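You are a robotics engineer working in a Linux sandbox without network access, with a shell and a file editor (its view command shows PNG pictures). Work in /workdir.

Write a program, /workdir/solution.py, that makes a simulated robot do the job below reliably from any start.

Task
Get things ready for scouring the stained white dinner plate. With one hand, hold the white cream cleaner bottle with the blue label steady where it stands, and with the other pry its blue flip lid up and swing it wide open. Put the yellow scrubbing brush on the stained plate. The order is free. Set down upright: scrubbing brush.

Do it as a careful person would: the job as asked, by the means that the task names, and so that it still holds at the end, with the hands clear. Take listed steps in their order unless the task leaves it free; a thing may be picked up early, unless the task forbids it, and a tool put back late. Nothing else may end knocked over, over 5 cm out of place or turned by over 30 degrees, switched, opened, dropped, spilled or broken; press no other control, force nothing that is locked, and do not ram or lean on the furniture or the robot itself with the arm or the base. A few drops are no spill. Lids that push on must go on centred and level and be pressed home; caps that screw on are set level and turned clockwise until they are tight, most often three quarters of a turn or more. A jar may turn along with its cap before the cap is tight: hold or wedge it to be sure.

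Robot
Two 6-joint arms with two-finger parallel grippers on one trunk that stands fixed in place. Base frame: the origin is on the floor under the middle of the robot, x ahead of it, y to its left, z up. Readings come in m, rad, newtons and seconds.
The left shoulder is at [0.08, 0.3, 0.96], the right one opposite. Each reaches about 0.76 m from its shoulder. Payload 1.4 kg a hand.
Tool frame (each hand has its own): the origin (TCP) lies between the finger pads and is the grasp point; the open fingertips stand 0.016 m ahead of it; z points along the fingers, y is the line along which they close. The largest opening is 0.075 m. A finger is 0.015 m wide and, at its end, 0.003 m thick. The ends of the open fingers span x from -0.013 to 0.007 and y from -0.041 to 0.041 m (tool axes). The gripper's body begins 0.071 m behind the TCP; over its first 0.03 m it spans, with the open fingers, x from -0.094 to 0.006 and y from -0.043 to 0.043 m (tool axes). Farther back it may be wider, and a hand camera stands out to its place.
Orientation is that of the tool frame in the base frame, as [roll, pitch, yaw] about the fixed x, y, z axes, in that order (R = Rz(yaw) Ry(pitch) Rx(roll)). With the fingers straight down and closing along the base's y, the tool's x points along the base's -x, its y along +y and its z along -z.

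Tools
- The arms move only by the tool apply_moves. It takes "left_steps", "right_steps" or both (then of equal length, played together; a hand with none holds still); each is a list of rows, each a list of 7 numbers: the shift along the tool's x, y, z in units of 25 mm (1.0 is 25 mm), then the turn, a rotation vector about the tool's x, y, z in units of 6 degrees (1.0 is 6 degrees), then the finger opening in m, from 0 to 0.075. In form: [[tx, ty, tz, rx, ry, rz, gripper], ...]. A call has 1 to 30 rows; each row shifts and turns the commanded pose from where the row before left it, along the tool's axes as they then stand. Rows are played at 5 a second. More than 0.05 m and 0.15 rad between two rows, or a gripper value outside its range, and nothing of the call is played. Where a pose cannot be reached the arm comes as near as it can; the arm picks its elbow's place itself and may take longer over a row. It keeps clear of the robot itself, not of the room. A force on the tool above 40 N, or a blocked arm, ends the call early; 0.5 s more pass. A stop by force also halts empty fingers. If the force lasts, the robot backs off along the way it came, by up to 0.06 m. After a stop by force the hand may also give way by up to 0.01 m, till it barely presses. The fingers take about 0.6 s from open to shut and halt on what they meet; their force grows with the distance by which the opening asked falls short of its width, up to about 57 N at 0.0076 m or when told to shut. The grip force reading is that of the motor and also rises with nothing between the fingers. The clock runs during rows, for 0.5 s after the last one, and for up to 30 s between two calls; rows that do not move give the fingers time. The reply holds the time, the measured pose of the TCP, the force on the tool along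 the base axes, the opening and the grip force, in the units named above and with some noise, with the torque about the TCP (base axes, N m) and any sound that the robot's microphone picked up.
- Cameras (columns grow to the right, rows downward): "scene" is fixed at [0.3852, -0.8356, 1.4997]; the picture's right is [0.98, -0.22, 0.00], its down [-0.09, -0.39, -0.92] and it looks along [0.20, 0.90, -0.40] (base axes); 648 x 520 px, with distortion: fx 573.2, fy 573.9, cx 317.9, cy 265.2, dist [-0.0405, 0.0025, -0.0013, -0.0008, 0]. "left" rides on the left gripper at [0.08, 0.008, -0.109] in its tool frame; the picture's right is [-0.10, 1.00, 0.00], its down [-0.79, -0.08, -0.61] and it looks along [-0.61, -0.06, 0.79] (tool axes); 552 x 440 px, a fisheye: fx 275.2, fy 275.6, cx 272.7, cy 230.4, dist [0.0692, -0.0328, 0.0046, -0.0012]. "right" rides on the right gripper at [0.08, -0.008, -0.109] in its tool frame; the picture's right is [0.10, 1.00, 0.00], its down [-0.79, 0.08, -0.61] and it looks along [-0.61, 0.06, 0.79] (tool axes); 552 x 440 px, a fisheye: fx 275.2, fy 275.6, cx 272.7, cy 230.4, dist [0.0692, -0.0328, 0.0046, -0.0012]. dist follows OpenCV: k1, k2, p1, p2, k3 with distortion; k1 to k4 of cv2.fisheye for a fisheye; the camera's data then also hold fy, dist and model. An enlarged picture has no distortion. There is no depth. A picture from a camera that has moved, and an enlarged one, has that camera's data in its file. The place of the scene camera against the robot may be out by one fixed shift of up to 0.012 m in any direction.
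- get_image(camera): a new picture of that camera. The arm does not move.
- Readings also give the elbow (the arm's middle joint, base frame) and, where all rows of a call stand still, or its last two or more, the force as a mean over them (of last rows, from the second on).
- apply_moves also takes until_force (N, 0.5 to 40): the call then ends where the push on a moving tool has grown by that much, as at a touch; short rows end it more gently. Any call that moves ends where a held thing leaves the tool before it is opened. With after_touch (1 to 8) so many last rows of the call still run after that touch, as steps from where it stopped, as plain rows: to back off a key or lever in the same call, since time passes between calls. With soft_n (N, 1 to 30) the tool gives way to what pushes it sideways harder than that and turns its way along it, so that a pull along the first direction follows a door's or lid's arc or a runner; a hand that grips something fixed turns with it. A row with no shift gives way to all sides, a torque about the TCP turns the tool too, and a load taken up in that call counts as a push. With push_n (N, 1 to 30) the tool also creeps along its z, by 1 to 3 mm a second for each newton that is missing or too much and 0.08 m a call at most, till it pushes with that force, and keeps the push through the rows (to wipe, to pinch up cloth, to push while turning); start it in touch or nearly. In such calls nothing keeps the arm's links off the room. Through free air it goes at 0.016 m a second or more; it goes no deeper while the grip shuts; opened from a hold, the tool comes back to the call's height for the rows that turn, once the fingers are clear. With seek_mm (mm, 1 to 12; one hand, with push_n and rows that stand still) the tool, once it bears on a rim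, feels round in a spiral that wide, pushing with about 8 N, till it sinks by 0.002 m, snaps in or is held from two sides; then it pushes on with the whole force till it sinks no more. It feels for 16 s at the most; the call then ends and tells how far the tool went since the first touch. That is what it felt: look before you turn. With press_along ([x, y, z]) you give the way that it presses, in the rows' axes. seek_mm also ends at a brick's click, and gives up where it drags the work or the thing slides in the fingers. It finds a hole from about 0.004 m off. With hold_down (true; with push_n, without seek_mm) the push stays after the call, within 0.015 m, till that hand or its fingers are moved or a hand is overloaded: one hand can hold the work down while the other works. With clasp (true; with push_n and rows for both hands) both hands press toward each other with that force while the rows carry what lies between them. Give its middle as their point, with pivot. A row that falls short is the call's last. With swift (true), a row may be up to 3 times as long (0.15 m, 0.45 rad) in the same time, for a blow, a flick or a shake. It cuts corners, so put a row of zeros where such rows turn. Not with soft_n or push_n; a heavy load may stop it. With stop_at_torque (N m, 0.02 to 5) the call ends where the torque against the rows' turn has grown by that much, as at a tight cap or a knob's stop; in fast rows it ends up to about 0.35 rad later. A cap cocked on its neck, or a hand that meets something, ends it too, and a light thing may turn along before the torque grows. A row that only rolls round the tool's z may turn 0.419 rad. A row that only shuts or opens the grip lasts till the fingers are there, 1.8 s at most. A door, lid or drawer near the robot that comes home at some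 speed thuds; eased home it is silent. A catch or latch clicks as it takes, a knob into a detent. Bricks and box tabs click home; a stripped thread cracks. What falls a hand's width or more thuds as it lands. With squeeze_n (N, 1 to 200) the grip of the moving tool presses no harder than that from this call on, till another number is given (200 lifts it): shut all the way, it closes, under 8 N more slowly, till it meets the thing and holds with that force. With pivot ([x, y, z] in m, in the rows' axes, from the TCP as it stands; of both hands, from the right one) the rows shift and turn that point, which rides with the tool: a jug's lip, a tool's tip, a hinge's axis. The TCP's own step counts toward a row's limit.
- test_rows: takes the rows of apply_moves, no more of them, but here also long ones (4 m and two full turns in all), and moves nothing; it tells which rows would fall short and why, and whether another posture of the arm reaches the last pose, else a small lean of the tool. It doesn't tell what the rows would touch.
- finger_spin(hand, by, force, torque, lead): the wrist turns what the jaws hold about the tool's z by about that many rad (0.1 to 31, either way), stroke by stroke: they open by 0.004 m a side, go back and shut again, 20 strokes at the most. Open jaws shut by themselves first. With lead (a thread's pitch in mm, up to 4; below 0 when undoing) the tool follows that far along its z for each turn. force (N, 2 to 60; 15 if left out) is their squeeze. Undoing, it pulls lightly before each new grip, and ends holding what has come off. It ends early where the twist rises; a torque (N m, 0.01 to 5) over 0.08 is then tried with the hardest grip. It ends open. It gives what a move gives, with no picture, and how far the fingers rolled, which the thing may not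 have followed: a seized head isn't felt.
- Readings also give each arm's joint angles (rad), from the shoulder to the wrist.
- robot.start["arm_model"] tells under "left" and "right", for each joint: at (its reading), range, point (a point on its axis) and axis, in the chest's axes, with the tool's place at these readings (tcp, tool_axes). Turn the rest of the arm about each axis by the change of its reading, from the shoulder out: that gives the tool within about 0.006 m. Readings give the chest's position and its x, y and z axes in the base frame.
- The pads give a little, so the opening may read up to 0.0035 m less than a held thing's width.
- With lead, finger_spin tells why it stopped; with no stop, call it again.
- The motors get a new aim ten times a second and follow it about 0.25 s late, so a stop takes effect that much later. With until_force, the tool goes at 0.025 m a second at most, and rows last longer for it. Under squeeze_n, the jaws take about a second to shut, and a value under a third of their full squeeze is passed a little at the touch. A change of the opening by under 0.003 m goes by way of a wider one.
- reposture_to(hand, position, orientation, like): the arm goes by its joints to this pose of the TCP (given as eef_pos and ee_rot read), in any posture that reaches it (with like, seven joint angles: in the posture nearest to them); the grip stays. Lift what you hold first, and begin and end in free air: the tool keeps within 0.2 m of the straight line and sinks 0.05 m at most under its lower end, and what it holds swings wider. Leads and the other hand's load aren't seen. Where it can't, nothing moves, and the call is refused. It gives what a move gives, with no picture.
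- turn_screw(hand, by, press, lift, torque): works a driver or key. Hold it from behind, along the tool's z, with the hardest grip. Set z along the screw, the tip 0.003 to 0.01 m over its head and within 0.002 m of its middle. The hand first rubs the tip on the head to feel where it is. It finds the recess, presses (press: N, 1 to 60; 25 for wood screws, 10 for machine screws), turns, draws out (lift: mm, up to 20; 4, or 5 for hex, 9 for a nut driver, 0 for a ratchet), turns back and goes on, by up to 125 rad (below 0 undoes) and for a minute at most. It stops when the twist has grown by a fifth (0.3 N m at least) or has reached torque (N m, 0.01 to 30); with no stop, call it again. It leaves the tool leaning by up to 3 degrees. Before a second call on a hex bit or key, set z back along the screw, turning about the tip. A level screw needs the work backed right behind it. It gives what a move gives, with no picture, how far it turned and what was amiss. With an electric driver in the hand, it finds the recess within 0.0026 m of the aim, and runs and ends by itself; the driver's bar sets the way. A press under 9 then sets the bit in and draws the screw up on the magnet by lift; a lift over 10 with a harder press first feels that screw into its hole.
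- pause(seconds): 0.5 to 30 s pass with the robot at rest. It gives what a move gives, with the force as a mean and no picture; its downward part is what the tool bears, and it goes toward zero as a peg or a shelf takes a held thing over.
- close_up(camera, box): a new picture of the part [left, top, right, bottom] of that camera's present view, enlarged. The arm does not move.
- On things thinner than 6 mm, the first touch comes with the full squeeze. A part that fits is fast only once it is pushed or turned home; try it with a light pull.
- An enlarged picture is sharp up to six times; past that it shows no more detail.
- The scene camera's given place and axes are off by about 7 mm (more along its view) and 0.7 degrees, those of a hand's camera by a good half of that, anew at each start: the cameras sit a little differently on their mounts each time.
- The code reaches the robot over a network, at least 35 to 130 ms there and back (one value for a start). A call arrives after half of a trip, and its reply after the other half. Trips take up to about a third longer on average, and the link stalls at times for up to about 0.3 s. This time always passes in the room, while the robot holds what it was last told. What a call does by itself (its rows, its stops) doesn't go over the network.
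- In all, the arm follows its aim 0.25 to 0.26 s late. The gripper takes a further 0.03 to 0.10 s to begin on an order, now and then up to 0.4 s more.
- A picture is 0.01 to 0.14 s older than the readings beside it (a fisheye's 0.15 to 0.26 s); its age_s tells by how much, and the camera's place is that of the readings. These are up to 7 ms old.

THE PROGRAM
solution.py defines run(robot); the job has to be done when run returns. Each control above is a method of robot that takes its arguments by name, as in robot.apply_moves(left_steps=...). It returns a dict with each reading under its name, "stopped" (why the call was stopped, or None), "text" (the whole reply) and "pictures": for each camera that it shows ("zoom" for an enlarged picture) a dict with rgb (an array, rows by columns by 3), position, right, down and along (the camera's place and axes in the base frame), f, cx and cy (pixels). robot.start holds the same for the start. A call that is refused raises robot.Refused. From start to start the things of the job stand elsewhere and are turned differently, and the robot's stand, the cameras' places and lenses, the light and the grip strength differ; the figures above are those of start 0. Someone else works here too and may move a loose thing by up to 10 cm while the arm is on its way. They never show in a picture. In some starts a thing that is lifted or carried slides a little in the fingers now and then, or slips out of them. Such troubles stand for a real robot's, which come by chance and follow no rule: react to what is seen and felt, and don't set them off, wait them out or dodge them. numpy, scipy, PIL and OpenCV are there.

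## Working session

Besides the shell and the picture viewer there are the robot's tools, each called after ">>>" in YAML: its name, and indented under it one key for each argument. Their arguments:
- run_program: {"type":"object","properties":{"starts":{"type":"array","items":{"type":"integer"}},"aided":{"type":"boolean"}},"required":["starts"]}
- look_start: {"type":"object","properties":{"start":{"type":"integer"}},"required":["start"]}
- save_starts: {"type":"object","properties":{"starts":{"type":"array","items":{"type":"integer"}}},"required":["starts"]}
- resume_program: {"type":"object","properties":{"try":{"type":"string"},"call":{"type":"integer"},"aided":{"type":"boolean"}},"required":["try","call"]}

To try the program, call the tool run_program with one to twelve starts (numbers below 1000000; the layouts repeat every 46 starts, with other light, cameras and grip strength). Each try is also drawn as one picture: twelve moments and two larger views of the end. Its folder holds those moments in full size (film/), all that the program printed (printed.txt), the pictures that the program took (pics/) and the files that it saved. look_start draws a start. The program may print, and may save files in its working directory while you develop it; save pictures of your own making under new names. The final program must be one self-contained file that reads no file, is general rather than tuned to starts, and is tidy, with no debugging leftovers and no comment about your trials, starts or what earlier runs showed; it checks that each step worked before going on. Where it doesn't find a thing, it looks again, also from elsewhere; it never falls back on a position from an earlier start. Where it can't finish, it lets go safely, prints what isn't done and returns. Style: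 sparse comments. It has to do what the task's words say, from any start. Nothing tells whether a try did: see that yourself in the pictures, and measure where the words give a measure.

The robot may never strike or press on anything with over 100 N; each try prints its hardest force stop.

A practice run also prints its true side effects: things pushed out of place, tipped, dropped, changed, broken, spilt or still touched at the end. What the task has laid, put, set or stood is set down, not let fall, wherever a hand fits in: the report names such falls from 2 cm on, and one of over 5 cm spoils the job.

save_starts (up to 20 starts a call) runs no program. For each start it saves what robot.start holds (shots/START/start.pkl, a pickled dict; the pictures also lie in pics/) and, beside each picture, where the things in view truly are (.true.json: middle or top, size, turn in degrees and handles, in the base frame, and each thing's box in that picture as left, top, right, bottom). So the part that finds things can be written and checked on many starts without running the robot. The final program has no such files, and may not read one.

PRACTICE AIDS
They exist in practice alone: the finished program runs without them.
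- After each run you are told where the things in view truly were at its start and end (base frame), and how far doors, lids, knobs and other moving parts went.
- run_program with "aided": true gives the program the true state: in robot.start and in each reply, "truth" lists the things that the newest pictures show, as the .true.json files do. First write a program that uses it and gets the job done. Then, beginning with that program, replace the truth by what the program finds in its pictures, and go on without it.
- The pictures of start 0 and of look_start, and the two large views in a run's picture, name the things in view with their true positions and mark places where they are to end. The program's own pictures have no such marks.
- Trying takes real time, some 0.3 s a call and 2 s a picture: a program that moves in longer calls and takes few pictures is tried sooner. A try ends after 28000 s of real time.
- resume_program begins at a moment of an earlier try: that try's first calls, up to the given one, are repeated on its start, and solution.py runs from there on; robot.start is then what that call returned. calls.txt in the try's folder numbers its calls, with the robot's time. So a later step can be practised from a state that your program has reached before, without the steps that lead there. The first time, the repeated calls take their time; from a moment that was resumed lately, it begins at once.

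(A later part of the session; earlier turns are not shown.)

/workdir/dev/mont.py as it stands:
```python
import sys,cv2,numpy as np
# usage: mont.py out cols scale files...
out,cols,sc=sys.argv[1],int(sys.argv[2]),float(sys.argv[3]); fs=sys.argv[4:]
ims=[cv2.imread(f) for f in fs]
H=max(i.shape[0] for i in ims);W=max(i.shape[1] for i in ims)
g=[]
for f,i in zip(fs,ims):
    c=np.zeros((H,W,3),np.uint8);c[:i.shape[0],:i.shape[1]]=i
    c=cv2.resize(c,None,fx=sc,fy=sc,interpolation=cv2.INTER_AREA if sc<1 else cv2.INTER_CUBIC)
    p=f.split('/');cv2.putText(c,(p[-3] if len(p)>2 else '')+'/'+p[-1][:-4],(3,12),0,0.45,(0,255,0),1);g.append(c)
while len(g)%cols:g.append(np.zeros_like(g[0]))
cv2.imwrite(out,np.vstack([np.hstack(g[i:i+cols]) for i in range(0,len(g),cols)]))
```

View /workdir/runs/054_start218/film.png

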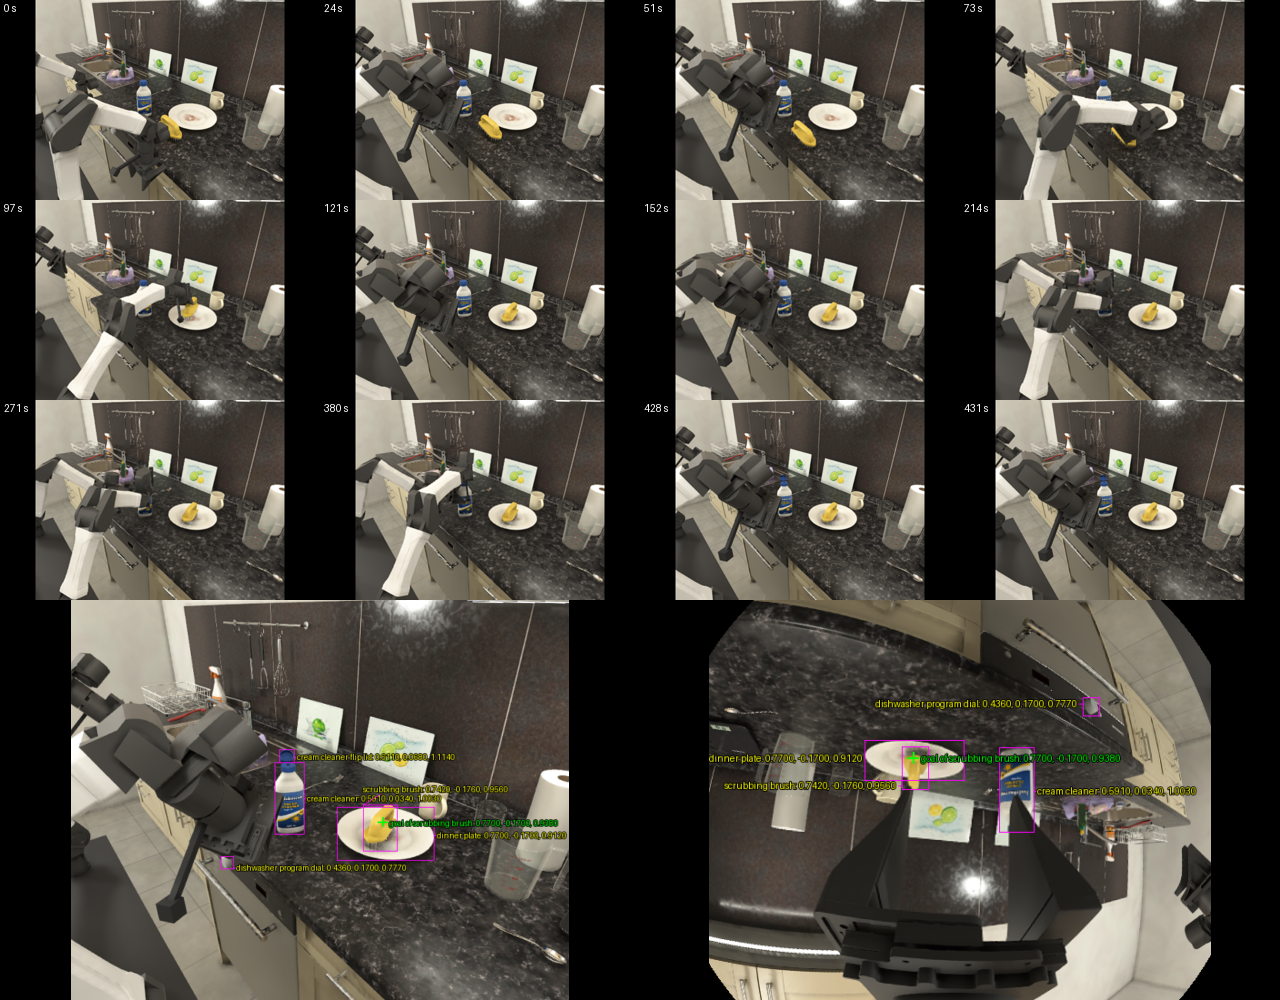

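```bash
cd /workdir && sed -n 7,14p runs/054_start218/dbg.txt | cut -c1-120; sed -n 7,15p runs/054_start210/dbg.txt | cut -c1-120; python dev/mont.py dev/m.png 3 0.7 runs/054_start218/fit0{6,7,8}.jpg; grep -c . runs/054_start213/dbg.txt; grep -E "jaws|Cap" runs/054_start213/dbg.txt | cut -c1-110 | tail -32
```

```text
fit04 c19 Brush q0.97 [584 -188 898|-0.7 -0.2 262.0|0] true [582 -190 900|0.0 0.0 -98.0] S 0.11
fit05 c21 Brush q0.65 [584 -188 899|0.0 -0.0 262.4|0] true [582 -190 900|0.0 0.0 -98.0] S 0.11
fit06 c22 Brush q0.91 [584 -187 907|1.4 -1.6 262.1|0] true [582 -190 900|0.0 0.0 -98.0] H 0.05
  settle right 2 [0.3 1.6 0.4] [-0.1 -0.1  0.1] stretch [2. 0. 3.]
fit07 c27 Brush q0.30 [558 -187 911|2.6 -3.0 258.8|0] true [524 -206 900|0.0 0.0 -96.0] H 0.015
fit08 c29 Brush q0.86 [523 -204 906|0.7 -1.9 264.5|0] true [524 -206 900|0.0 0.0 -96.0] H 0.04
* the right hand does not see the brush where it was
fit09 c34 Plate q0.96 [772 -169 900|-0.5 0.3 0.3] true [770 -170 900|0.0 0.0 -90.0] S 0.04
fit04 c21 Brush q0.90 [554 -151 903|-0.1 -0.7 103.0|-0] true [553 -143 900|0.0 0.0 103.0] S 0.11
fit05 c23 Brush q0.89 [554 -152 903|-0.1 -0.8 103.0|-0] true [553 -143 900|0.0 0.0 103.0] S 0.11
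fit06 c24 Brush q0.96 [556 -134 904|0.3 -1.5 105.1|-0] true [553 -143 900|0.0 0.0 103.0] H 0.05
  settle right 2 [-0.6 -0.5 -1.4] [ 0.2 -0.2 -0.1] stretch [ 1. -0.  2.]
fit07 c29 Brush q0.29 [586 -129 919|0.2 0.1 104.5|0] true [605 -61 900|0.0 0.0 103.0] H 0.015
fit08 c31 Brush q0.62 [602 -43 912|16.7 1.8 302.7|0] true [605 -61 900|0.0 0.0 103.0] H 0.04
fit09 c31 Brush q0.27 [586 -105 941|-1.2 0.6 334.5|105] true [605 -61 900|0.0 0.0 103.0] H 0.04
fit10 c31 Brush q0.38 [572 -101 955|4.6 -1.5 307.6|-105] true [605 -61 900|0.0 0.0 103.0] H 0.04
fit11 c31 Brush q0.46 [587 -72 922|5.1 1.7 113.7|80] true [605 -61 900|0.0 0.0 103.0] H 0.04
124
fit42 c170 Cap q0.77 [537 72 1086|-2.9 6.2 342.4|48] true [523 82 1106|0.0 0.0 -21.0|48] H 
fit43 c177 Cap q0.73 [537 72 1087|-2.4 6.0 342.4|49] true [523 81 1106|0.0 0.0 -21.0|48] H 
  c178 jaws right (0, 10) 0.0399 [-0.4 -1.4 -0.3] [ 0.5 -0.1  0.2]
fit44 c181 Cap q0.86 [530 71 1094|-3.5 6.9 342.5|71] true [524 82 1106|1.0 0.0 -20.0|72] H 
fit45 c184 Cap q0.87 [534 73 1087|-2.6 6.1 341.6|70] true [523 82 1106|0.0 0.0 -20.0|72] H 
fit46 c189 Cap q0.83 [535 72 1086|-2.7 5.7 340.5|70] true [523 82 1106|0.0 0.0 -20.0|72] H 
  c190 jaws right (0, 10) 0.0395 [ 0.2 -1.8 -0.1] [ 0.2 -0.  -0.2]
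fit47 c193 Cap q0.91 [530 73 1094|-4.4 6.7 340.4|91] true [524 83 1106|1.0 0.0 -20.0|96] H 
fit48 c198 Cap q0.87 [533 72 1088|-4.0 6.8 340.5|91] true [524 82 1106|0.0 0.0 -20.0|96] H 
fit49 c205 Cap q0.89 [533 72 1087|-3.6 6.7 340.0|91] true [524 82 1106|0.0 0.0 -20.0|96] H 
fit50 c210 Cap q0.89 [533 72 1088|-3.6 6.6 340.7|91] true [524 82 1106|0.0 0.0 -20.0|96] H 
  c211 jaws right (0, 10) 0.0397 [-0.3 -0.6 -0.2] [ 0.1 -0.  -0. ]
fit51 c214 Cap q0.86 [529 71 1092|-4.4 6.8 340.8|103] true [524 82 1106|0.0 0.0 -20.0|108] H 
fit52 c217 Cap q0.89 [533 71 1089|-4.2 6.5 340.4|103] true [524 82 1106|0.0 0.0 -20.0|108] H 
fit53 c224 Cap q0.90 [534 70 1089|-5.0 4.9 341.2|103] true [524 82 1106|0.0 0.0 -20.0|108] H 
fit54 c231 Cap q0.89 [534 70 1089|-4.4 5.0 339.4|103] true [524 82 1106|0.0 0.0 -20.0|108] H 
  c232 jaws right (0, 10) 0.0401 [-0.8 -1.8 -0.8] [ 0.4 -0.2 -0.2]
fit55 c235 Cap q0.89 [531 70 1094|-1.0 5.1 340.6|120] true [524 82 1106|0.0 0.0 -20.0|116] H 
fit56 c240 Cap q0.90 [533 71 1089|-2.7 6.0 340.7|120] true [524 82 1106|0.0 0.0 -20.0|117] H 
fit57 c245 Cap q0.91 [533 70 1089|-2.2 6.5 341.1|120] true [524 82 1106|0.0 0.0 -20.0|117] H 
  c246 jaws right (0, 10) 0.0397 [ 0.1 -0.7 -0.1] [ 0.2  0.  -0. ]
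fit58 c249 Cap q0.84 [530 71 1093|-2.0 5.5 340.3|128] true [524 82 1106|0.0 0.0 -20.0|128] H 
fit59 c256 Cap q0.89 [532 70 1089|-2.6 6.6 340.3|128] true [524 82 1106|0.0 0.0 -20.0|128] H 
fit60 c263 Cap q0.90 [533 70 1089|-3.0 6.6 340.1|128] true [524 82 1106|0.0 0.0 -20.0|128] H 
  c264 jaws right (0, 10) 0.0397 [ 1.2 -0.8  0. ] [ 0.3 -0.   0. ]
fit61 c267 Cap q0.87 [530 71 1093|-1.9 6.5 341.0|134] true [524 82 1106|0.0 0.0 -20.0|139] H 
fit62 c274 Cap q0.87 [532 71 1089|-2.2 6.2 340.7|134] true [524 82 1106|0.0 0.0 -20.0|139] H 
fit63 c281 Cap q0.92 [534 70 1089|-2.5 5.8 340.5|134] true [524 82 1106|0.0 0.0 -20.0|139] H 
fit64 c284 Cap q0.91 [533 71 1089|-3.3 6.3 340.4|134] true [524 82 1106|0.0 0.0 -20.0|139] H 
  c285 jaws right (0, 10) 0.0397 [ 0.  -0.4 -0.6] [-0. -0.  0.]
fit65 c288 Cap q0.88 [530 71 1093|-1.4 6.2 341.6|144] true [524 82 1106|0.0 0.0 -20.0|150] H 
fit68 c300 Cap q0.97 [531 97 1108|-1.5 -0.2 -19.9|148] true [524 82 1106|0.0 0.0 -20.0|150] S 
```

View /workdir/dev/m.png

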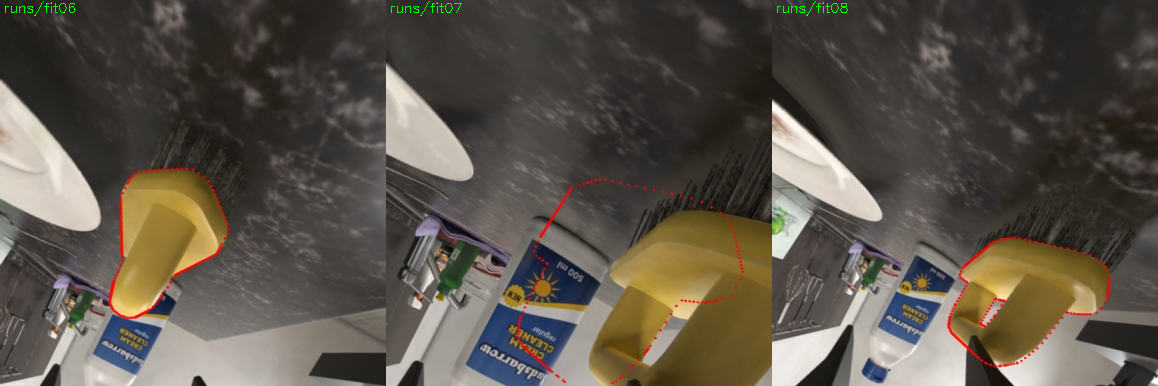

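>>> run_program:
  starts: [223,225,226,227,228,229,231,234,235,237,238,240]
  aided: true

```text
start 223: the program ran to its end; ended at 298 s after 195 calls; force stops 0; side effects: none; picture: runs/055_start223/film.png
truly, at the start (base frame, m): cream cleaner middle [0.433, 0.152, 1.003], turned 60.0 degrees; cream cleaner flip lid middle [0.433, 0.152, 1.11], turned to -0.0 degrees (shut 0.0, open 150.0); scrubbing brush middle [0.548, -0.142, 0.942], turned -105.0 degrees; dinner plate middle [0.77, -0.187, 0.912], turned -90.0 degrees; dishwasher power button middle [0.395, 0.28, 0.771], slid to -0.0 (shut 0.0, open 0.002); dishwasher program dial middle [0.386, 0.22, 0.777], turned to 0.0 degrees (shut 0.0, open 240.0); dishwasher start button middle [0.395, -0.06, 0.771], slid to -0.0 (shut 0.0, open 0.002); middle cupboard drawer middle [0.606, -0.386, 0.771], slid to 0.0 (shut 0.0, open 0.473); teaspoon middle [0.65, -0.55, 0.907], turned -90.0 degrees
truly, at the end (base frame, m): cream cleaner middle [0.435, 0.152, 1.003], turned 60.0 degrees; cream cleaner flip lid middle [0.4, 0.171, 1.114], turned to 150.0 degrees (shut 0.0, open 150.0); scrubbing brush middle [0.765, -0.191, 0.948], turned -172.0 degrees; dinner plate middle [0.77, -0.187, 0.912], turned -90.0 degrees; dishwasher program dial middle [0.386, 0.22, 0.777], turned to 0.0 degrees (shut 0.0, open 240.0)
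truly, parts that move: cream cleaner flip lid turns from 0 (shut) to 150 (open) degrees: -0 at the start, -0 to 150 on the way, 150 at the end; dishwasher power button slides from 0 (shut) to 2 (open) mm: -0 at the start, -0 to -0 on the way, -0 at the end; dishwasher program dial turns from 0 (shut) to 240 (open) degrees: 0 at the start, 0 to 0 on the way, 0 at the end; dishwasher start button slides from 0 (shut) to 2 (open) mm: -0 at the start, -0 to -0 on the way, -0 at the end; middle cupboard drawer slides from 0 (shut) to 473 (open) mm: 0 at the start, 0 to 0 on the way, 0 at the end
the brush has been moved

start 225: the program ran to its end; ended at 384 s after 272 calls; force stops 0; side effects: none; picture: runs/055_start225/film.png
truly, at the start (base frame, m): cream cleaner middle [0.603, 0.122, 1.003], turned 45.0 degrees; cream cleaner flip lid middle [0.603, 0.122, 1.11], turned to -0.0 degrees (shut 0.0, open 150.0); scrubbing brush middle [0.612, -0.19, 0.942], turned 96.0 degrees; dinner plate middle [0.81, -0.154, 0.912], turned 90.0 degrees; dishwasher start button middle [0.445, -0.26, 0.771], slid to -0.0 (shut 0.0, open 0.002); dishwasher power button middle [0.445, 0.08, 0.771], slid to -0.0 (shut 0.0, open 0.002); dishwasher program dial middle [0.436, 0.02, 0.777], turned to 0.0 degrees (shut 0.0, open 240.0)
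truly, at the end (base frame, m): cream cleaner middle [0.604, 0.122, 1.003], turned 46.0 degrees; cream cleaner flip lid middle [0.575, 0.15, 1.114], turned to 150.0 degrees (shut 0.0, open 150.0); scrubbing brush middle [0.787, -0.153, 0.955], turned 14.0 degrees; dinner plate middle [0.81, -0.154, 0.912], turned 90.0 degrees; dishwasher start button middle [0.445, -0.26, 0.771], slid to -0.0 (shut 0.0, open 0.002)
truly, parts that move: cream cleaner flip lid turns from 0 (shut) to 150 (open) degrees: -0 at the start, -0 to 150 on the way, 150 at the end; dishwasher start button slides from 0 (shut) to 2 (open) mm: -0 at the start, -0 to -0 on the way, -0 at the end; dishwasher power button slides from 0 (shut) to 2 (open) mm: -0 at the start, -0 to -0 on the way, -0 at the end; dishwasher program dial turns from 0 (shut) to 240 (open) degrees: 0 at the start, 0 to 0 on the way, 0 at the end; middle cupboard drawer slides from 0 (shut) to 473 (open) mm: 0 at the start, 0 to 0 on the way, 0 at the end; pull nozzle slides from 0 (shut) to 4 (open) mm: -0 at the start, -0 to -0 on the way, -0 at the end

start 226: the program ran to its end; ended at 339 s after 236 calls; force stops 0; side effects: none; picture: runs/055_start226/film.png
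truly, at the start (base frame, m): cream cleaner middle [0.64, -0.118, 1.003], turned -47.0 degrees; cream cleaner flip lid middle [0.64, -0.118, 1.11], turned to -0.0 degrees (shut 0.0, open 150.0); scrubbing brush middle [0.471, -0.336, 0.942], turned 32.0 degrees; dinner plate middle [0.622, -0.609, 0.912], turned -135.0 degrees; dishwasher program dial middle [0.464, -0.223, 0.777], turned to 0.0 degrees (shut 0.0, open 240.0); dishwasher start button middle [0.272, -0.428, 0.771], slid to -0.0 (shut 0.0, open 0.002); dishwasher power button middle [0.512, -0.187, 0.771], slid to -0.0 (shut 0.0, open 0.002)
truly, at the end (base frame, m): cream cleaner middle [0.64, -0.116, 1.003], turned -46.0 degrees; cream cleaner flip lid middle [0.668, -0.09, 1.116], turned to 141.0 degrees (shut 0.0, open 150.0); scrubbing brush middle [0.626, -0.61, 0.948], turned -28.0 degrees; dinner plate middle [0.624, -0.61, 0.912], turned -135.0 degrees; dishwasher program dial middle [0.464, -0.223, 0.777], turned to 0.0 degrees (shut 0.0, open 240.0)
truly, parts that move: cream cleaner flip lid turns from 0 (shut) to 150 (open) degrees: -0 at the start, -0 to 141 on the way, 141 at the end; dishwasher program dial turns from 0 (shut) to 240 (open) degrees: 0 at the start, 0 to 0 on the way, 0 at the end; dishwasher start button slides from 0 (shut) to 2 (open) mm: -0 at the start, -0 to -0 on the way, -0 at the end; dishwasher power button slides from 0 (shut) to 2 (open) mm: -0 at the start, -0 to -0 on the way, -0 at the end; pull nozzle slides from 0 (shut) to 4 (open) mm: -0 at the start, -0 to -0 on the way, -0 at the end

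start 227: the program ran to its end; ended at 267 s after 189 calls; force stops 0; side effects: none; picture: runs/055_start227/film.png
truly, at the start (base frame, m): cream cleaner middle [0.589, 0.181, 1.003], turned 14.0 degrees; cream cleaner flip lid middle [0.589, 0.181, 1.11], turned to -0.0 degrees (shut 0.0, open 150.0); scrubbing brush middle [0.499, -0.225, 0.942], turned 55.0 degrees; dinner plate middle [0.783, -0.22, 0.912], turned -90.0 degrees; dishwasher power button middle [0.445, 0.18, 0.771], slid to -0.0 (shut 0.0, open 0.002); dishwasher start button middle [0.445, -0.16, 0.771], slid to -0.0 (shut 0.0, open 0.002); dishwasher program dial middle [0.436, 0.12, 0.777], turned to 0.0 degrees (shut 0.0, open 240.0); middle cupboard drawer middle [0.656, -0.486, 0.771], slid to 0.0 (shut 0.0, open 0.473)
truly, at the end (base frame, m): cream cleaner middle [0.586, 0.181, 1.003], turned 14.0 degrees; cream cleaner flip lid middle [0.577, 0.219, 1.114], turned to 150.0 degrees (shut 0.0, open 150.0); scrubbing brush middle [0.778, -0.22, 0.948], turned 8.0 degrees; dinner plate middle [0.783, -0.22, 0.912], turned -90.0 degrees; dishwasher power button middle [0.445, 0.18, 0.771], slid to -0.0 (shut 0.0, open 0.002); dishwasher start button middle [0.445, -0.16, 0.771], slid to -0.0 (shut 0.0, open 0.002); dishwasher program dial middle [0.436, 0.12, 0.777], turned to 0.0 degrees (shut 0.0, open 240.0)
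truly, parts that move: cream cleaner flip lid turns from 0 (shut) to 150 (open) degrees: -0 at the start, -0 to 150 on the way, 150 at the end; dishwasher power button slides from 0 (shut) to 2 (open) mm: -0 at the start, -0 to -0 on the way, -0 at the end; dishwasher start button slides from 0 (shut) to 2 (open) mm: -0 at the start, -0 to -0 on the way, -0 at the end; dishwasher program dial turns from 0 (shut) to 240 (open) degrees: 0 at the start, 0 to 0 on the way, 0 at the end; middle cupboard drawer slides from 0 (shut) to 473 (open) mm: 0 at the start, 0 to 0 on the way, 0 at the end; pull nozzle slides from 0 (shut) to 4 (open) mm: -0 at the start, -0 to -0 on the way, -0 at the end

start 228: the program ran to its end; ended at 276 s after 190 calls; force stops 0; side effects: none; picture: runs/055_start228/film.png
truly, at the start (base frame, m): cream cleaner middle [0.512, 0.142, 1.003], turned -109.0 degrees; cream cleaner flip lid middle [0.512, 0.142, 1.11], turned to -0.0 degrees (shut 0.0, open 150.0); scrubbing brush middle [0.547, -0.193, 0.942], turned -100.0 degrees; dinner plate middle [0.798, -0.33, 0.912], turned -1.0 degrees; dishwasher start button middle [0.445, -0.36, 0.771], slid to -0.0 (shut 0.0, open 0.002); dishwasher program dial middle [0.436, -0.08, 0.777], turned to 0.0 degrees (shut 0.0, open 240.0); dishwasher power button middle [0.445, -0.02, 0.771], slid to -0.0 (shut 0.0, open 0.002); dishwasher tablet middle [0.679, 0.553, 0.903], turned -126.0 degrees; striped dishcloth middle [0.764, 0.484, 0.922], its own corners [[0.76, 0.403, 0.913], [0.758, 0.405, 0.91], [0.763, 0.402, 0.924], [0.762, 0.402, 0.918]], 27% lying open; washing-up liquid bottle middle [0.804, 0.394, 0.966], turned -135.0 degrees; checked tea towel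 middle [0.799, 0.454, 0.903], its own corners [[0.82, 0.303, 0.899], [0.819, 0.305, 0.896], [0.821, 0.3, 0.926], [0.821, 0.298, 0.921]], 27% lying open; dishwasher tablet middle [0.705, 0.604, 0.904], turned -126.0 degrees; bottle cap middle [0.806, 0.394, 1.019], turned -135.0 degrees; pull nozzle middle [0.806, 0.394, 1.037], slid to -0.0 (shut 0.0, open 0.004)
truly, at the end (base frame, m): cream cleaner middle [0.511, 0.142, 1.003], turned -109.0 degrees; cream cleaner flip lid middle [0.549, 0.129, 1.114], turned to 149.4 degrees (shut 0.0, open 150.0); scrubbing brush middle [0.774, -0.33, 0.955], turned -177.0 degrees; dinner plate middle [0.798, -0.33, 0.912], turned -1.0 degrees; dishwasher start button middle [0.445, -0.36, 0.771], slid to -0.0 (shut 0.0, open 0.002)
truly, parts that move: cream cleaner flip lid turns from 0 (shut) to 150 (open) degrees: -0 at the start, -0 to 149.4 on the way, 149.4 at the end; dishwasher start button slides from 0 (shut) to 2 (open) mm: -0 at the start, -0 to -0 on the way, -0 at the end; dishwasher program dial turns from 0 (shut) to 240 (open) degrees: 0 at the start, 0 to 0 on the way, 0 at the end; dishwasher power button slides from 0 (shut) to 2 (open) mm: -0 at the start, -0 to -0 on the way, -0 at the end; pull nozzle slides from 0 (shut) to 4 (open) mm: -0 at the start, -0 to -0 on the way, -0 at the end

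start 229: the program ran to its end; ended at 715 s after 497 calls; force stops 8, the hardest at 40 N; side effects: none; picture: runs/055_start229/film.png
truly, at the start (base frame, m): cream cleaner middle [0.553, 0.063, 1.003], turned 147.0 degrees; cream cleaner flip lid middle [0.553, 0.063, 1.11], turned to -0.0 degrees (shut 0.0, open 150.0); scrubbing brush middle [0.564, -0.247, 0.942], turned 151.0 degrees; dinner plate middle [0.811, -0.17, 0.912], turned -90.0 degrees; dishwasher power button middle [0.495, 0.23, 0.771], slid to -0.0 (shut 0.0, open 0.002); dishwasher program dial middle [0.486, 0.17, 0.777], turned to 0.0 degrees (shut 0.0, open 240.0); dishwasher start button middle [0.495, -0.11, 0.771], slid to -0.0 (shut 0.0, open 0.002); middle cupboard drawer middle [0.706, -0.436, 0.771], slid to 0.0 (shut 0.0, open 0.473)
truly, at the end (base frame, m): cream cleaner middle [0.555, 0.068, 1.003], turned 147.0 degrees; cream cleaner flip lid middle [0.534, 0.034, 1.114], turned to 150.0 degrees (shut 0.0, open 150.0); scrubbing brush middle [0.809, -0.177, 0.948], turned -163.0 degrees; dinner plate middle [0.811, -0.17, 0.912], turned -90.0 degrees
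truly, parts that move: cream cleaner flip lid turns from 0 (shut) to 150 (open) degrees: -0 at the start, -0 to 150 on the way, 150 at the end; dishwasher power button slides from 0 (shut) to 2 (open) mm: -0 at the start, -0 to -0 on the way, -0 at the end; dishwasher program dial turns from 0 (shut) to 240 (open) degrees: 0 at the start, 0 to 0 on the way, 0 at the end; dishwasher start button slides from 0 (shut) to 2 (open) mm: -0 at the start, -0 to -0 on the way, -0 at the end; middle cupboard drawer slides from 0 (shut) to 473 (open) mm: 0 at the start, 0 to 0 on the way, 0 at the end
the brush has been moved
the right hand was stopped: stopped in row 9 (right hand): the force on the tool passed its limit at 40 N (the readings are from after the stop); the commanded pose is now the measured one
the right hand was stopped: stopped in row 9 (right hand): the force on the tool passed its limit at 40 N (the readings are from after the stop); the commanded pose is now the measured one
the right hand was stopped: stopped in row 9 (right hand): the force on the tool passed its limit at 40 N (the readings are from after the stop); the commanded pose is now the measured one
the right hand was stopped: stopped in row 5 (right hand): the force on the tool passed its limit at 40 N (the readings are from after the stop); the commanded pose is now the measured one
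the right hand was stopped: stopped in row 1 (right hand): the force on the tool passed its limit at 40 N (the readings are from after the stop); the commanded pose is now the measured one
the right hand was stopped: stopped in row 1 (right hand): the force on the tool passed its limit at 40 N (the readings are from after the stop); the commanded pose is now the measured one
the right hand was stopped: stopped in row 1 (right hand): the force on the tool passed its limit at 40 N (the readings are from after the stop); the commanded pose is now the measured one
the right hand was stopped: stopped in row 5 (right hand): the force on the tool passed its limit at 40 N (the readings are from after the stop); the commanded pose is now the measured one

start 231: the program ran to its end; ended at 339 s after 223 calls; force stops 0; side effects: none; picture: runs/055_start231/film.png
truly, at the start (base frame, m): cream cleaner middle [0.497, 0.098, 1.003], turned 26.0 degrees; cream cleaner flip lid middle [0.497, 0.098, 1.11], turned to -0.0 degrees (shut 0.0, open 150.0); scrubbing brush middle [0.562, -0.091, 0.942], turned 33.0 degrees; dinner plate middle [0.82, -0.229, 0.912], turned -90.0 degrees; dishwasher start button middle [0.445, -0.26, 0.771], slid to -0.0 (shut 0.0, open 0.002); dishwasher power button middle [0.445, 0.08, 0.771], slid to -0.0 (shut 0.0, open 0.002); dishwasher program dial middle [0.436, 0.02, 0.777], turned to 0.0 degrees (shut 0.0, open 240.0)
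truly, at the end (base frame, m): cream cleaner middle [0.495, 0.103, 1.003], turned 27.0 degrees; cream cleaner flip lid middle [0.476, 0.138, 1.114], turned to 150.0 degrees (shut 0.0, open 150.0); scrubbing brush middle [0.818, -0.229, 0.948], turned 20.0 degrees; dinner plate middle [0.82, -0.229, 0.912], turned -90.0 degrees; dishwasher start button middle [0.445, -0.26, 0.771], slid to -0.0 (shut 0.0, open 0.002)
truly, parts that move: cream cleaner flip lid turns from 0 (shut) to 150 (open) degrees: -0 at the start, -0 to 150 on the way, 150 at the end; dishwasher start button slides from 0 (shut) to 2 (open) mm: -0 at the start, -0 to -0 on the way, -0 at the end; dishwasher power button slides from 0 (shut) to 2 (open) mm: -0 at the start, -0 to -0 on the way, -0 at the end; dishwasher program dial turns from 0 (shut) to 240 (open) degrees: 0 at the start, 0 to 0 on the way, 0 at the end
the right hand was stopped: stopped in row 2 (right hand): the held thing left the tool; the commanded pose is now the measured one

start 234: the program ran to its end; ended at 463 s after 330 calls; force stops 0; side effects: none; picture: runs/055_start234/film.png
truly, at the start (base frame, m): cream cleaner middle [0.602, 0.1, 1.003], turned 18.0 degrees; cream cleaner flip lid middle [0.602, 0.1, 1.11], turned to -0.0 degrees (shut 0.0, open 150.0); scrubbing brush middle [0.507, -0.074, 0.942], turned 43.0 degrees; dinner plate middle [0.77, -0.271, 0.912], turned -90.0 degrees; dishwasher start button middle [0.395, -0.31, 0.771], slid to -0.0 (shut 0.0, open 0.002); dishwasher power button middle [0.395, 0.03, 0.771], slid to -0.0 (shut 0.0, open 0.002); dishwasher program dial middle [0.386, -0.03, 0.777], turned to 0.0 degrees (shut 0.0, open 240.0); dishwasher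 tablet middle [0.629, 0.603, 0.903], turned -126.0 degrees; washing-up liquid bottle middle [0.754, 0.444, 0.966], turned -135.0 degrees; striped dishcloth middle [0.714, 0.534, 0.922], its own corners [[0.71, 0.453, 0.913], [0.708, 0.455, 0.91], [0.713, 0.452, 0.924], [0.712, 0.452, 0.918]], 27% lying open; checked tea towel middle [0.749, 0.504, 0.903], its own corners [[0.77, 0.353, 0.899], [0.769, 0.355, 0.896], [0.771, 0.35, 0.926], [0.771, 0.348, 0.921]], 27% lying open; bottle cap middle [0.756, 0.444, 1.019], turned -135.0 degrees; pull nozzle middle [0.756, 0.444, 1.037], slid to -0.0 (shut 0.0, open 0.004); dishwasher tablet middle [0.655, 0.654, 0.904], turned -126.0 degrees; scouring sponge middle [0.792, 0.5, 0.922]; sink plug middle [0.792, 0.5, 0.948], turned -133.0 degrees
truly, at the end (base frame, m): cream cleaner middle [0.597, 0.111, 1.003], turned 20.0 degrees; cream cleaner flip lid middle [0.584, 0.148, 1.114], turned to 150.0 degrees (shut 0.0, open 150.0); scrubbing brush middle [0.771, -0.273, 0.948], turned 1.0 degrees; dinner plate middle [0.77, -0.271, 0.912], turned -90.0 degrees; dishwasher start button middle [0.395, -0.31, 0.771], slid to -0.0 (shut 0.0, open 0.002)
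truly, parts that move: cream cleaner flip lid turns from 0 (shut) to 150 (open) degrees: -0 at the start, -0 to 150 on the way, 150 at the end; dishwasher start button slides from 0 (shut) to 2 (open) mm: -0 at the start, -0 to -0 on the way, -0 at the end; dishwasher power button slides from 0 (shut) to 2 (open) mm: -0 at the start, -0 to -0 on the way, -0 at the end; dishwasher program dial turns from 0 (shut) to 240 (open) degrees: 0 at the start, 0 to 0 on the way, 0 at the end; pull nozzle slides from 0 (shut) to 4 (open) mm: -0 at the start, -0 to -0 on the way, -0 at the end
the brush has been moved
the right hand was stopped: stopped in row 3 (right hand): the held thing left the tool; the commanded pose is now the measured one
the right hand was stopped: stopped in row 2 (right hand): the held thing left the tool; the commanded pose is now the measured one

start 235: the program ran to its end; ended at 254 s after 175 calls; force stops 0; side effects: none; picture: runs/055_start235/film.png
truly, at the start (base frame, m): cream cleaner middle [0.522, 0.207, 1.003], turned 86.0 degrees; cream cleaner flip lid middle [0.522, 0.207, 1.11], turned to -0.0 degrees (shut 0.0, open 150.0); scrubbing brush middle [0.514, -0.081, 0.942], turned -138.0 degrees; dinner plate middle [0.82, -0.194, 0.912], turned -90.0 degrees; dishwasher power button middle [0.445, 0.28, 0.771], slid to -0.0 (shut 0.0, open 0.002); dishwasher program dial middle [0.436, 0.22, 0.777], turned to 0.0 degrees (shut 0.0, open 240.0); dishwasher start button middle [0.445, -0.06, 0.771], slid to -0.0 (shut 0.0, open 0.002); middle cupboard drawer middle [0.656, -0.386, 0.771], slid to 0.0 (shut 0.0, open 0.473)
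truly, at the end (base frame, m): cream cleaner middle [0.52, 0.206, 1.003], turned 86.0 degrees; cream cleaner flip lid middle [0.481, 0.208, 1.116], turned to 144.0 degrees (shut 0.0, open 150.0); scrubbing brush middle [0.801, -0.201, 0.955], turned -161.0 degrees; dinner plate middle [0.82, -0.194, 0.912], turned -90.0 degrees; dishwasher program dial middle [0.436, 0.22, 0.777], turned to 0.0 degrees (shut 0.0, open 240.0)
truly, parts that move: cream cleaner flip lid turns from 0 (shut) to 150 (open) degrees: -0 at the start, -0 to 144 on the way, 144 at the end; dishwasher power button slides from 0 (shut) to 2 (open) mm: -0 at the start, -0 to -0 on the way, -0 at the end; dishwasher program dial turns from 0 (shut) to 240 (open) degrees: 0 at the start, 0 to 0 on the way, 0 at the end; dishwasher start button slides from 0 (shut) to 2 (open) mm: -0 at the start, -0 to -0 on the way, -0 at the end; middle cupboard drawer slides from 0 (shut) to 473 (open) mm: 0 at the start, 0 to 0 on the way, 0 at the end

start 237: the program ran to its end; ended at 491 s after 335 calls; force stops 0; side effects: none; picture: runs/055_start237/film.png
truly, at the start (base frame, m): cream cleaner middle [0.62, 0.137, 1.003], turned -43.0 degrees; cream cleaner flip lid middle [0.62, 0.137, 1.11], turned to -0.0 degrees (shut 0.0, open 150.0); scrubbing brush middle [0.565, -0.057, 0.942], turned -62.0 degrees; dinner plate middle [0.805, -0.113, 0.912], turned -2.0 degrees; dishwasher power button middle [0.445, 0.23, 0.771], slid to -0.0 (shut 0.0, open 0.002); dishwasher program dial middle [0.436, 0.17, 0.777], turned to 0.0 degrees (shut 0.0, open 240.0); dishwasher start button middle [0.445, -0.11, 0.771], slid to -0.0 (shut 0.0, open 0.002); middle cupboard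 drawer middle [0.656, -0.436, 0.771], slid to 0.0 (shut 0.0, open 0.473)
truly, at the end (base frame, m): cream cleaner middle [0.618, 0.13, 1.003], turned -44.0 degrees; cream cleaner flip lid middle [0.645, 0.159, 1.114], turned to 147.9 degrees (shut 0.0, open 150.0); scrubbing brush middle [0.802, -0.111, 0.948], turned 30.0 degrees; dinner plate middle [0.805, -0.113, 0.912], turned -2.0 degrees; dishwasher program dial middle [0.436, 0.17, 0.777], turned to 0.0 degrees (shut 0.0, open 240.0)
truly, parts that move: cream cleaner flip lid turns from 0 (shut) to 150 (open) degrees: -0 at the start, -0 to 147.9 on the way, 147.9 at the end; dishwasher power button slides from 0 (shut) to 2 (open) mm: -0 at the start, -0 to -0 on the way, -0 at the end; dishwasher program dial turns from 0 (shut) to 240 (open) degrees: 0 at the start, 0 to 0 on the way, 0 at the end; dishwasher start button slides from 0 (shut) to 2 (open) mm: -0 at the start, -0 to -0 on the way, -0 at the end; middle cupboard drawer slides from 0 (shut) to 473 (open) mm: 0 at the start, 0 to 0 on the way, 0 at the end

start 238: the program ran to its end; ended at 360 s after 234 calls; force stops 0; side effects: none; picture: runs/055_start238/film.png
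truly, at the start (base frame, m): cream cleaner middle [0.564, 0.148, 1.003], turned -55.0 degrees; cream cleaner flip lid middle [0.564, 0.148, 1.11], turned to -0.0 degrees (shut 0.0, open 150.0); scrubbing brush middle [0.387, -0.137, 0.942], turned -96.0 degrees; dinner plate middle [0.669, -0.16, 0.912], turned 86.0 degrees; dishwasher power button middle [0.345, 0.28, 0.771], slid to -0.0 (shut 0.0, open 0.002); dishwasher program dial middle [0.336, 0.22, 0.777], turned to 0.0 degrees (shut 0.0, open 240.0); teaspoon middle [0.6, -0.55, 0.907], turned -90.0 degrees; middle cupboard drawer middle [0.556, -0.386, 0.771], slid to 0.0 (shut 0.0, open 0.473); dishwasher start button middle [0.345, -0.06, 0.771], slid to -0.0 (shut 0.0, open 0.002)
truly, at the end (base frame, m): cream cleaner middle [0.564, 0.147, 1.003], turned -56.0 degrees; cream cleaner flip lid middle [0.596, 0.169, 1.114], turned to 147.5 degrees (shut 0.0, open 150.0); scrubbing brush middle [0.67, -0.168, 0.948], turned -166.0 degrees; dinner plate middle [0.669, -0.16, 0.912], turned 86.0 degrees; dishwasher program dial middle [0.336, 0.22, 0.777], turned to 0.0 degrees (shut 0.0, open 240.0)
truly, parts that move: cream cleaner flip lid turns from 0 (shut) to 150 (open) degrees: -0 at the start, -0 to 147.5 on the way, 147.5 at the end; dishwasher power button slides from 0 (shut) to 2 (open) mm: -0 at the start, -0 to -0 on the way, -0 at the end; dishwasher program dial turns from 0 (shut) to 240 (open) degrees: 0 at the start, 0 to 0 on the way, 0 at the end; middle cupboard drawer slides from 0 (shut) to 473 (open) mm: 0 at the start, 0 to 0 on the way, 0 at the end; dishwasher start button slides from 0 (shut) to 2 (open) mm: -0 at the start, -0 to -0 on the way, -0 at the end
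the right hand was stopped: stopped in row 9 (right hand): the held thing left the tool; the commanded pose is now the measured one

start 240: the program ran to its end; ended at 329 s after 215 calls; force stops 0; side effects: none; picture: runs/055_start240/film.png
truly, at the start (base frame, m): cream cleaner middle [0.602, 0.135, 1.003], turned 11.0 degrees; cream cleaner flip lid middle [0.602, 0.135, 1.11], turned to -0.0 degrees (shut 0.0, open 150.0); scrubbing brush middle [0.629, -0.169, 0.942], turned 87.0 degrees; dinner plate middle [0.82, -0.183, 0.912], turned -90.0 degrees; dishwasher start button middle [0.445, -0.26, 0.771], slid to -0.0 (shut 0.0, open 0.002); dishwasher power button middle [0.445, 0.08, 0.771], slid to -0.0 (shut 0.0, open 0.002); dishwasher program dial middle [0.436, 0.02, 0.777], turned to 0.0 degrees (shut 0.0, open 240.0)
truly, at the end (base frame, m): cream cleaner middle [0.602, 0.134, 1.003], turned 11.0 degrees; cream cleaner flip lid middle [0.594, 0.172, 1.114], turned to 147.7 degrees (shut 0.0, open 150.0); scrubbing brush middle [0.79, -0.192, 0.956], turned 34.0 degrees; dinner plate middle [0.82, -0.183, 0.912], turned -90.0 degrees; dishwasher start button middle [0.445, -0.26, 0.771], slid to -0.0 (shut 0.0, open 0.002)
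truly, parts that move: cream cleaner flip lid turns from 0 (shut) to 150 (open) degrees: -0 at the start, -0 to 147.7 on the way, 147.7 at the end; dishwasher start button slides from 0 (shut) to 2 (open) mm: -0 at the start, -0 to -0 on the way, -0 at the end; dishwasher power button slides from 0 (shut) to 2 (open) mm: -0 at the start, -0 to -0 on the way, -0 at the end; dishwasher program dial turns from 0 (shut) to 240 (open) degrees: 0 at the start, 0 to 0 on the way, 0 at the end; middle cupboard drawer slides from 0 (shut) to 473 (open) mm: 0 at the start, 0 to 0 on the way, 0 at the end; pull nozzle slides from 0 (shut) to 4 (open) mm: -0 at the start, -0 to -0 on the way, -0 at the end
```

```bash
cd /workdir; sed -n 3,75p runs/055_start229/dbg.txt | cut -c1-135
```

```text
fit01 c12 Plate q0.96 [788 -179 899|0.9 0.9 -2.0] true [811 -170 900|0.0 0.0 -90.0] S 0.04
fit02 c14 Bottle q0.80 [532 50 1107|0.0 0.9 148.1|-0] true [553 63 1106|0.0 0.0 147.0|-0] S 0.04
fit03 c16 Brush q0.89 [540 -251 902|2.0 0.4 148.9|-0] true [564 -247 900|0.0 0.0 151.0] S 0.04
plan brush 3.3 -1 h180 t20 r0 w60 [768 -182 911|0.0 0.0 189.4|0]
fit04 c19 Brush q0.90 [540 -252 901|1.8 0.5 148.8|-0] true [564 -247 900|0.0 0.0 151.0] S 0.11
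fit05 c21 Brush q0.94 [534 -350 900|1.6 0.5 148.7|-0] true [559 -344 900|0.0 0.0 150.0] S 0.11
fit06 c23 Brush q0.87 [570 -344 908|-2.7 1.6 330.7|-0] true [559 -344 900|0.0 0.0 150.0] H 0.04
* the brush has been moved
fit07 c28 Plate q0.97 [788 -179 900|0.9 0.9 -2.2] true [811 -170 900|0.0 0.0 -90.0] S 0.04
fit08 c30 Bottle q0.82 [531 49 1107|0.2 0.8 147.6|-0] true [553 63 1106|0.0 0.0 147.0|-0] S 0.04
fit09 c32 Brush q0.94 [534 -347 901|2.1 0.7 147.5|-0] true [559 -344 900|0.0 0.0 150.0] S 0.04
plan brush 3.3 -1 h180 t20 r0 w60 [768 -182 911|0.0 0.0 189.4|0]
fit10 c35 Brush q0.93 [534 -349 901|1.8 0.7 147.8|-0] true [559 -344 900|0.0 0.0 150.0] S 0.11
fit11 c37 Brush q0.93 [534 -350 900|1.8 0.6 148.2|-0] true [559 -344 900|0.0 0.0 150.0] S 0.11
fit12 c38 Brush q0.90 [561 -339 916|0.1 -1.1 151.9|-0] true [559 -344 900|0.0 0.0 150.0] H 0.05
  settle right 2 [-1.8  0.5  0.6] [-0.  -0.2  0. ] stretch [ 1. -0.  1.]
fit13 c43 Brush q0.85 [561 -344 918|-0.0 -1.6 151.3|-0] true [559 -344 900|0.0 0.0 150.0] H 0.015
  settle right 3 [ 1.  -0.6  0.4] [ 0.3 -0.1 -0. ] stretch [1. 0. 2.]
fit14 c50 Brush q0.86 [566 -349 919|-1.5 -2.0 152.5|0] true [559 -344 900|0.0 0.0 150.0] H 0.015
  settle right 1 [-1.3  0.1 -0.8] [-0.1 -0.1  0. ] stretch [1. 0. 1.]
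  c53 jaws right (0,) 0.0255 [-0.1 -0.4  0.1] [ 0.1 -0.   0. ]
  carry [-17, -3, 6, -3, 1, -2, 1, 0, 0]
  settle right 3 [-0.9  0.1 -0.5] [-0.2  0.1  0. ] stretch [ 1.  1. 21.]
fit15 c69 Plate q0.84 [788 -178 900|1.0 0.9 -23.6] true [811 -170 900|0.0 0.0 -90.0] S 0.11
fit16 c70 Brush q0.82 [737 -182 951|3.7 3.0 193.1|-0] true [761 -178 947|3.0 0.0 -168.0] S 0.05
c74 apply_moves stopped in row 9 (right hand): the force on the tool passed its limit at 40 N (the readings are from after the stop); t
  lower 3 [-2.   0.7 -4.1] [-0.1  0.1 -0. ] 0.0255
* the right hand was stopped: stopped in row 9 (right hand): the force on the tool passed its limit at 40 N (the readings are from afte
fit17 c82 Plate q0.76 [788 -179 900|0.9 0.9 -2.3] true [811 -170 900|0.0 0.0 -90.0] S 0.04
fit18 c84 Bottle q0.82 [532 49 1107|0.2 0.8 147.7|-0] true [553 63 1106|0.0 0.0 147.0|-0] S 0.04
fit19 c86 Brush q0.95 [731 -194 913|0.7 8.1 192.1|-0] true [761 -182 905|7.0 0.0 -168.0] S 0.04
plan brush 2.5 -1 h180 t16 r0 w60 [778 -181 911|0.0 0.0 189.4|0]
fit20 c89 Brush q0.94 [731 -195 913|0.7 8.1 192.2|-0] true [761 -182 905|7.0 0.0 -168.0] S 0.11
fit21 c91 Brush q0.94 [731 -195 913|0.7 8.1 192.2|-0] true [761 -182 905|7.0 0.0 -168.0] S 0.11
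fit22 c92 Brush q0.88 [767 -181 942|-3.4 2.8 193.9|0] true [761 -182 905|7.0 0.0 -168.0] H 0.05
  settle right 2 [ 0.8  0.5 -0.4] [-0.  0. -0.] stretch [ 1. -1. -9.]
fit23 c97 Brush q0.82 [762 -187 942|-3.1 3.0 193.2|0] true [761 -182 905|7.0 0.0 -168.0] H 0.015
  settle right 1 [-1.2 -0.4 -0.9] [-0.1  0.1  0. ] stretch [  1.  -1. -11.]
fit24 c100 Brush q0.77 [761 -189 940|-2.9 2.7 193.4|-0] true [761 -182 905|7.0 0.0 -168.0] H 0.015
  settle right 1 [ 0.4 -1.1  1.1] [ 0.2  0.  -0.1] stretch [ -0.  -0. -11.]
  c103 jaws right (0,) 0.0255 [1.5 0.1 0.6] [ 0.   0.1 -0. ]
  carry [-7, -6, -26, 1, 2, -3, -22, 27, -35]
  settle right 2 [1.4 0.  0.8] [-0.2  0.1  0.3] stretch [ 2. -1. 16.]
fit25 c117 Plate q0.90 [788 -178 900|0.9 0.9 -3.3] true [811 -170 900|0.0 0.0 -90.0] S 0.11
fit26 c118 Brush q0.82 [757 -186 963|-0.0 -0.1 190.8|-0] true [779 -177 963|2.0 0.0 -170.0] S 0.05
c120 apply_moves stopped in row 9 (right hand): the force on the tool passed its limit at 40 N (the readings are from after the stop); 
  lower 3 [-18.9  -1.4  -6.9] [ 0.2 -2.3  0. ] 0.0255
* the right hand was stopped: stopped in row 9 (right hand): the force on the tool passed its limit at 40 N (the readings are from afte
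fit27 c128 Plate q0.77 [788 -179 900|0.9 0.9 -2.2] true [811 -170 900|0.0 0.0 -90.0] S 0.04
fit28 c130 Bottle q0.82 [532 49 1107|0.2 0.8 147.7|-0] true [553 63 1106|0.0 0.0 147.0|-0] S 0.04
fit29 c132 Brush q0.95 [757 -190 911|1.4 6.3 190.2|-0] true [785 -178 905|6.0 0.0 -170.0] S 0.04
plan brush 2.8 -1 h180 t16 r0 w60 [778 -181 911|0.0 0.0 189.4|0]
fit30 c135 Brush q0.95 [757 -190 911|1.4 6.4 190.1|-0] true [785 -178 905|6.0 0.0 -170.0] S 0.11
fit31 c137 Brush q0.95 [757 -189 911|1.4 6.4 190.1|-0] true [785 -178 905|6.0 0.0 -170.0] S 0.11
fit32 c138 Brush q0.87 [792 -178 941|-3.4 1.2 191.6|0] true [785 -178 905|6.0 0.0 -170.0] H 0.05
  settle right 3 [-3.8 -0.  -1.2] [-0.1  0.1 -0. ] stretch [ -1.  -0. -26.]
fit33 c145 Brush q0.79 [787 -181 940|-2.4 1.5 191.8|-0] true [785 -178 905|6.0 0.0 -170.0] H 0.015
  settle right 3 [ 0.3 -0.8  0.1] [-0.1  0.5  0.1] stretch [ -3.  -0. -22.]
fit34 c152 Brush q0.80 [788 -183 940|-2.8 0.0 192.1|0] true [785 -178 905|6.0 0.0 -170.0] H 0.015
  settle right 3 [ 3.3 -0.4  1.7] [-0.2  0.6 -0.2] stretch [ -4.   0. -18.]
  c159 jaws right (0,) 0.0255 [-3.2 -0.6 -1.3] [ 0.1 -0.1  0. ]
  carry [5, -14, -19, -1, 0, 2, -22, 37, -37]
  settle right 3 [-3.2 -0.8 -0.3] [ 0.1 -0.3  0.1] stretch [  2.   1. -11.]
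fit35 c175 Plate q0.93 [788 -178 901|1.0 0.9 -23.4] true [811 -170 900|0.0 0.0 -90.0] S 0.11
fit36 c176 Brush q0.82 [760 -188 967|-0.2 -0.0 189.5|-0] true [782 -178 967|2.0 0.0 -171.0] S 0.05
c178 apply_moves stopped in row 9 (right hand): the force on the tool passed its limit at 40 N (the readings are from after the stop); 
  lower 5 [-5.9 -0.4 -2.1] [ 0.1 -0.9  0. ] 0.0255
* the right hand was stopped: stopped in row 9 (right hand): the force on the tool passed its limit at 40 N (the readings are from afte
fit37 c188 Plate q0.77 [788 -179 900|0.9 0.9 -2.2] true [811 -170 900|0.0 0.0 -90.0] S 0.04
fit38 c190 Bottle q0.82 [531 49 1107|0.2 0.8 147.9|-0] true [553 63 1106|0.0 0.0 147.0|-0] S 0.04
fit39 c192 Brush q0.94 [769 -183 910|1.7 5.3 189.8|-0] true [796 -172 906|5.0 0.0 -171.0] S 0.04
plan brush 3.9 -1 h180 t20 r0 w60 [768 -182 911|0.0 0.0 189.4|0]
fit40 c195 Brush q0.94 [769 -183 910|1.5 4.6 191.2|-0] true [796 -172 906|5.0 0.0 -171.0] S 0.11
```

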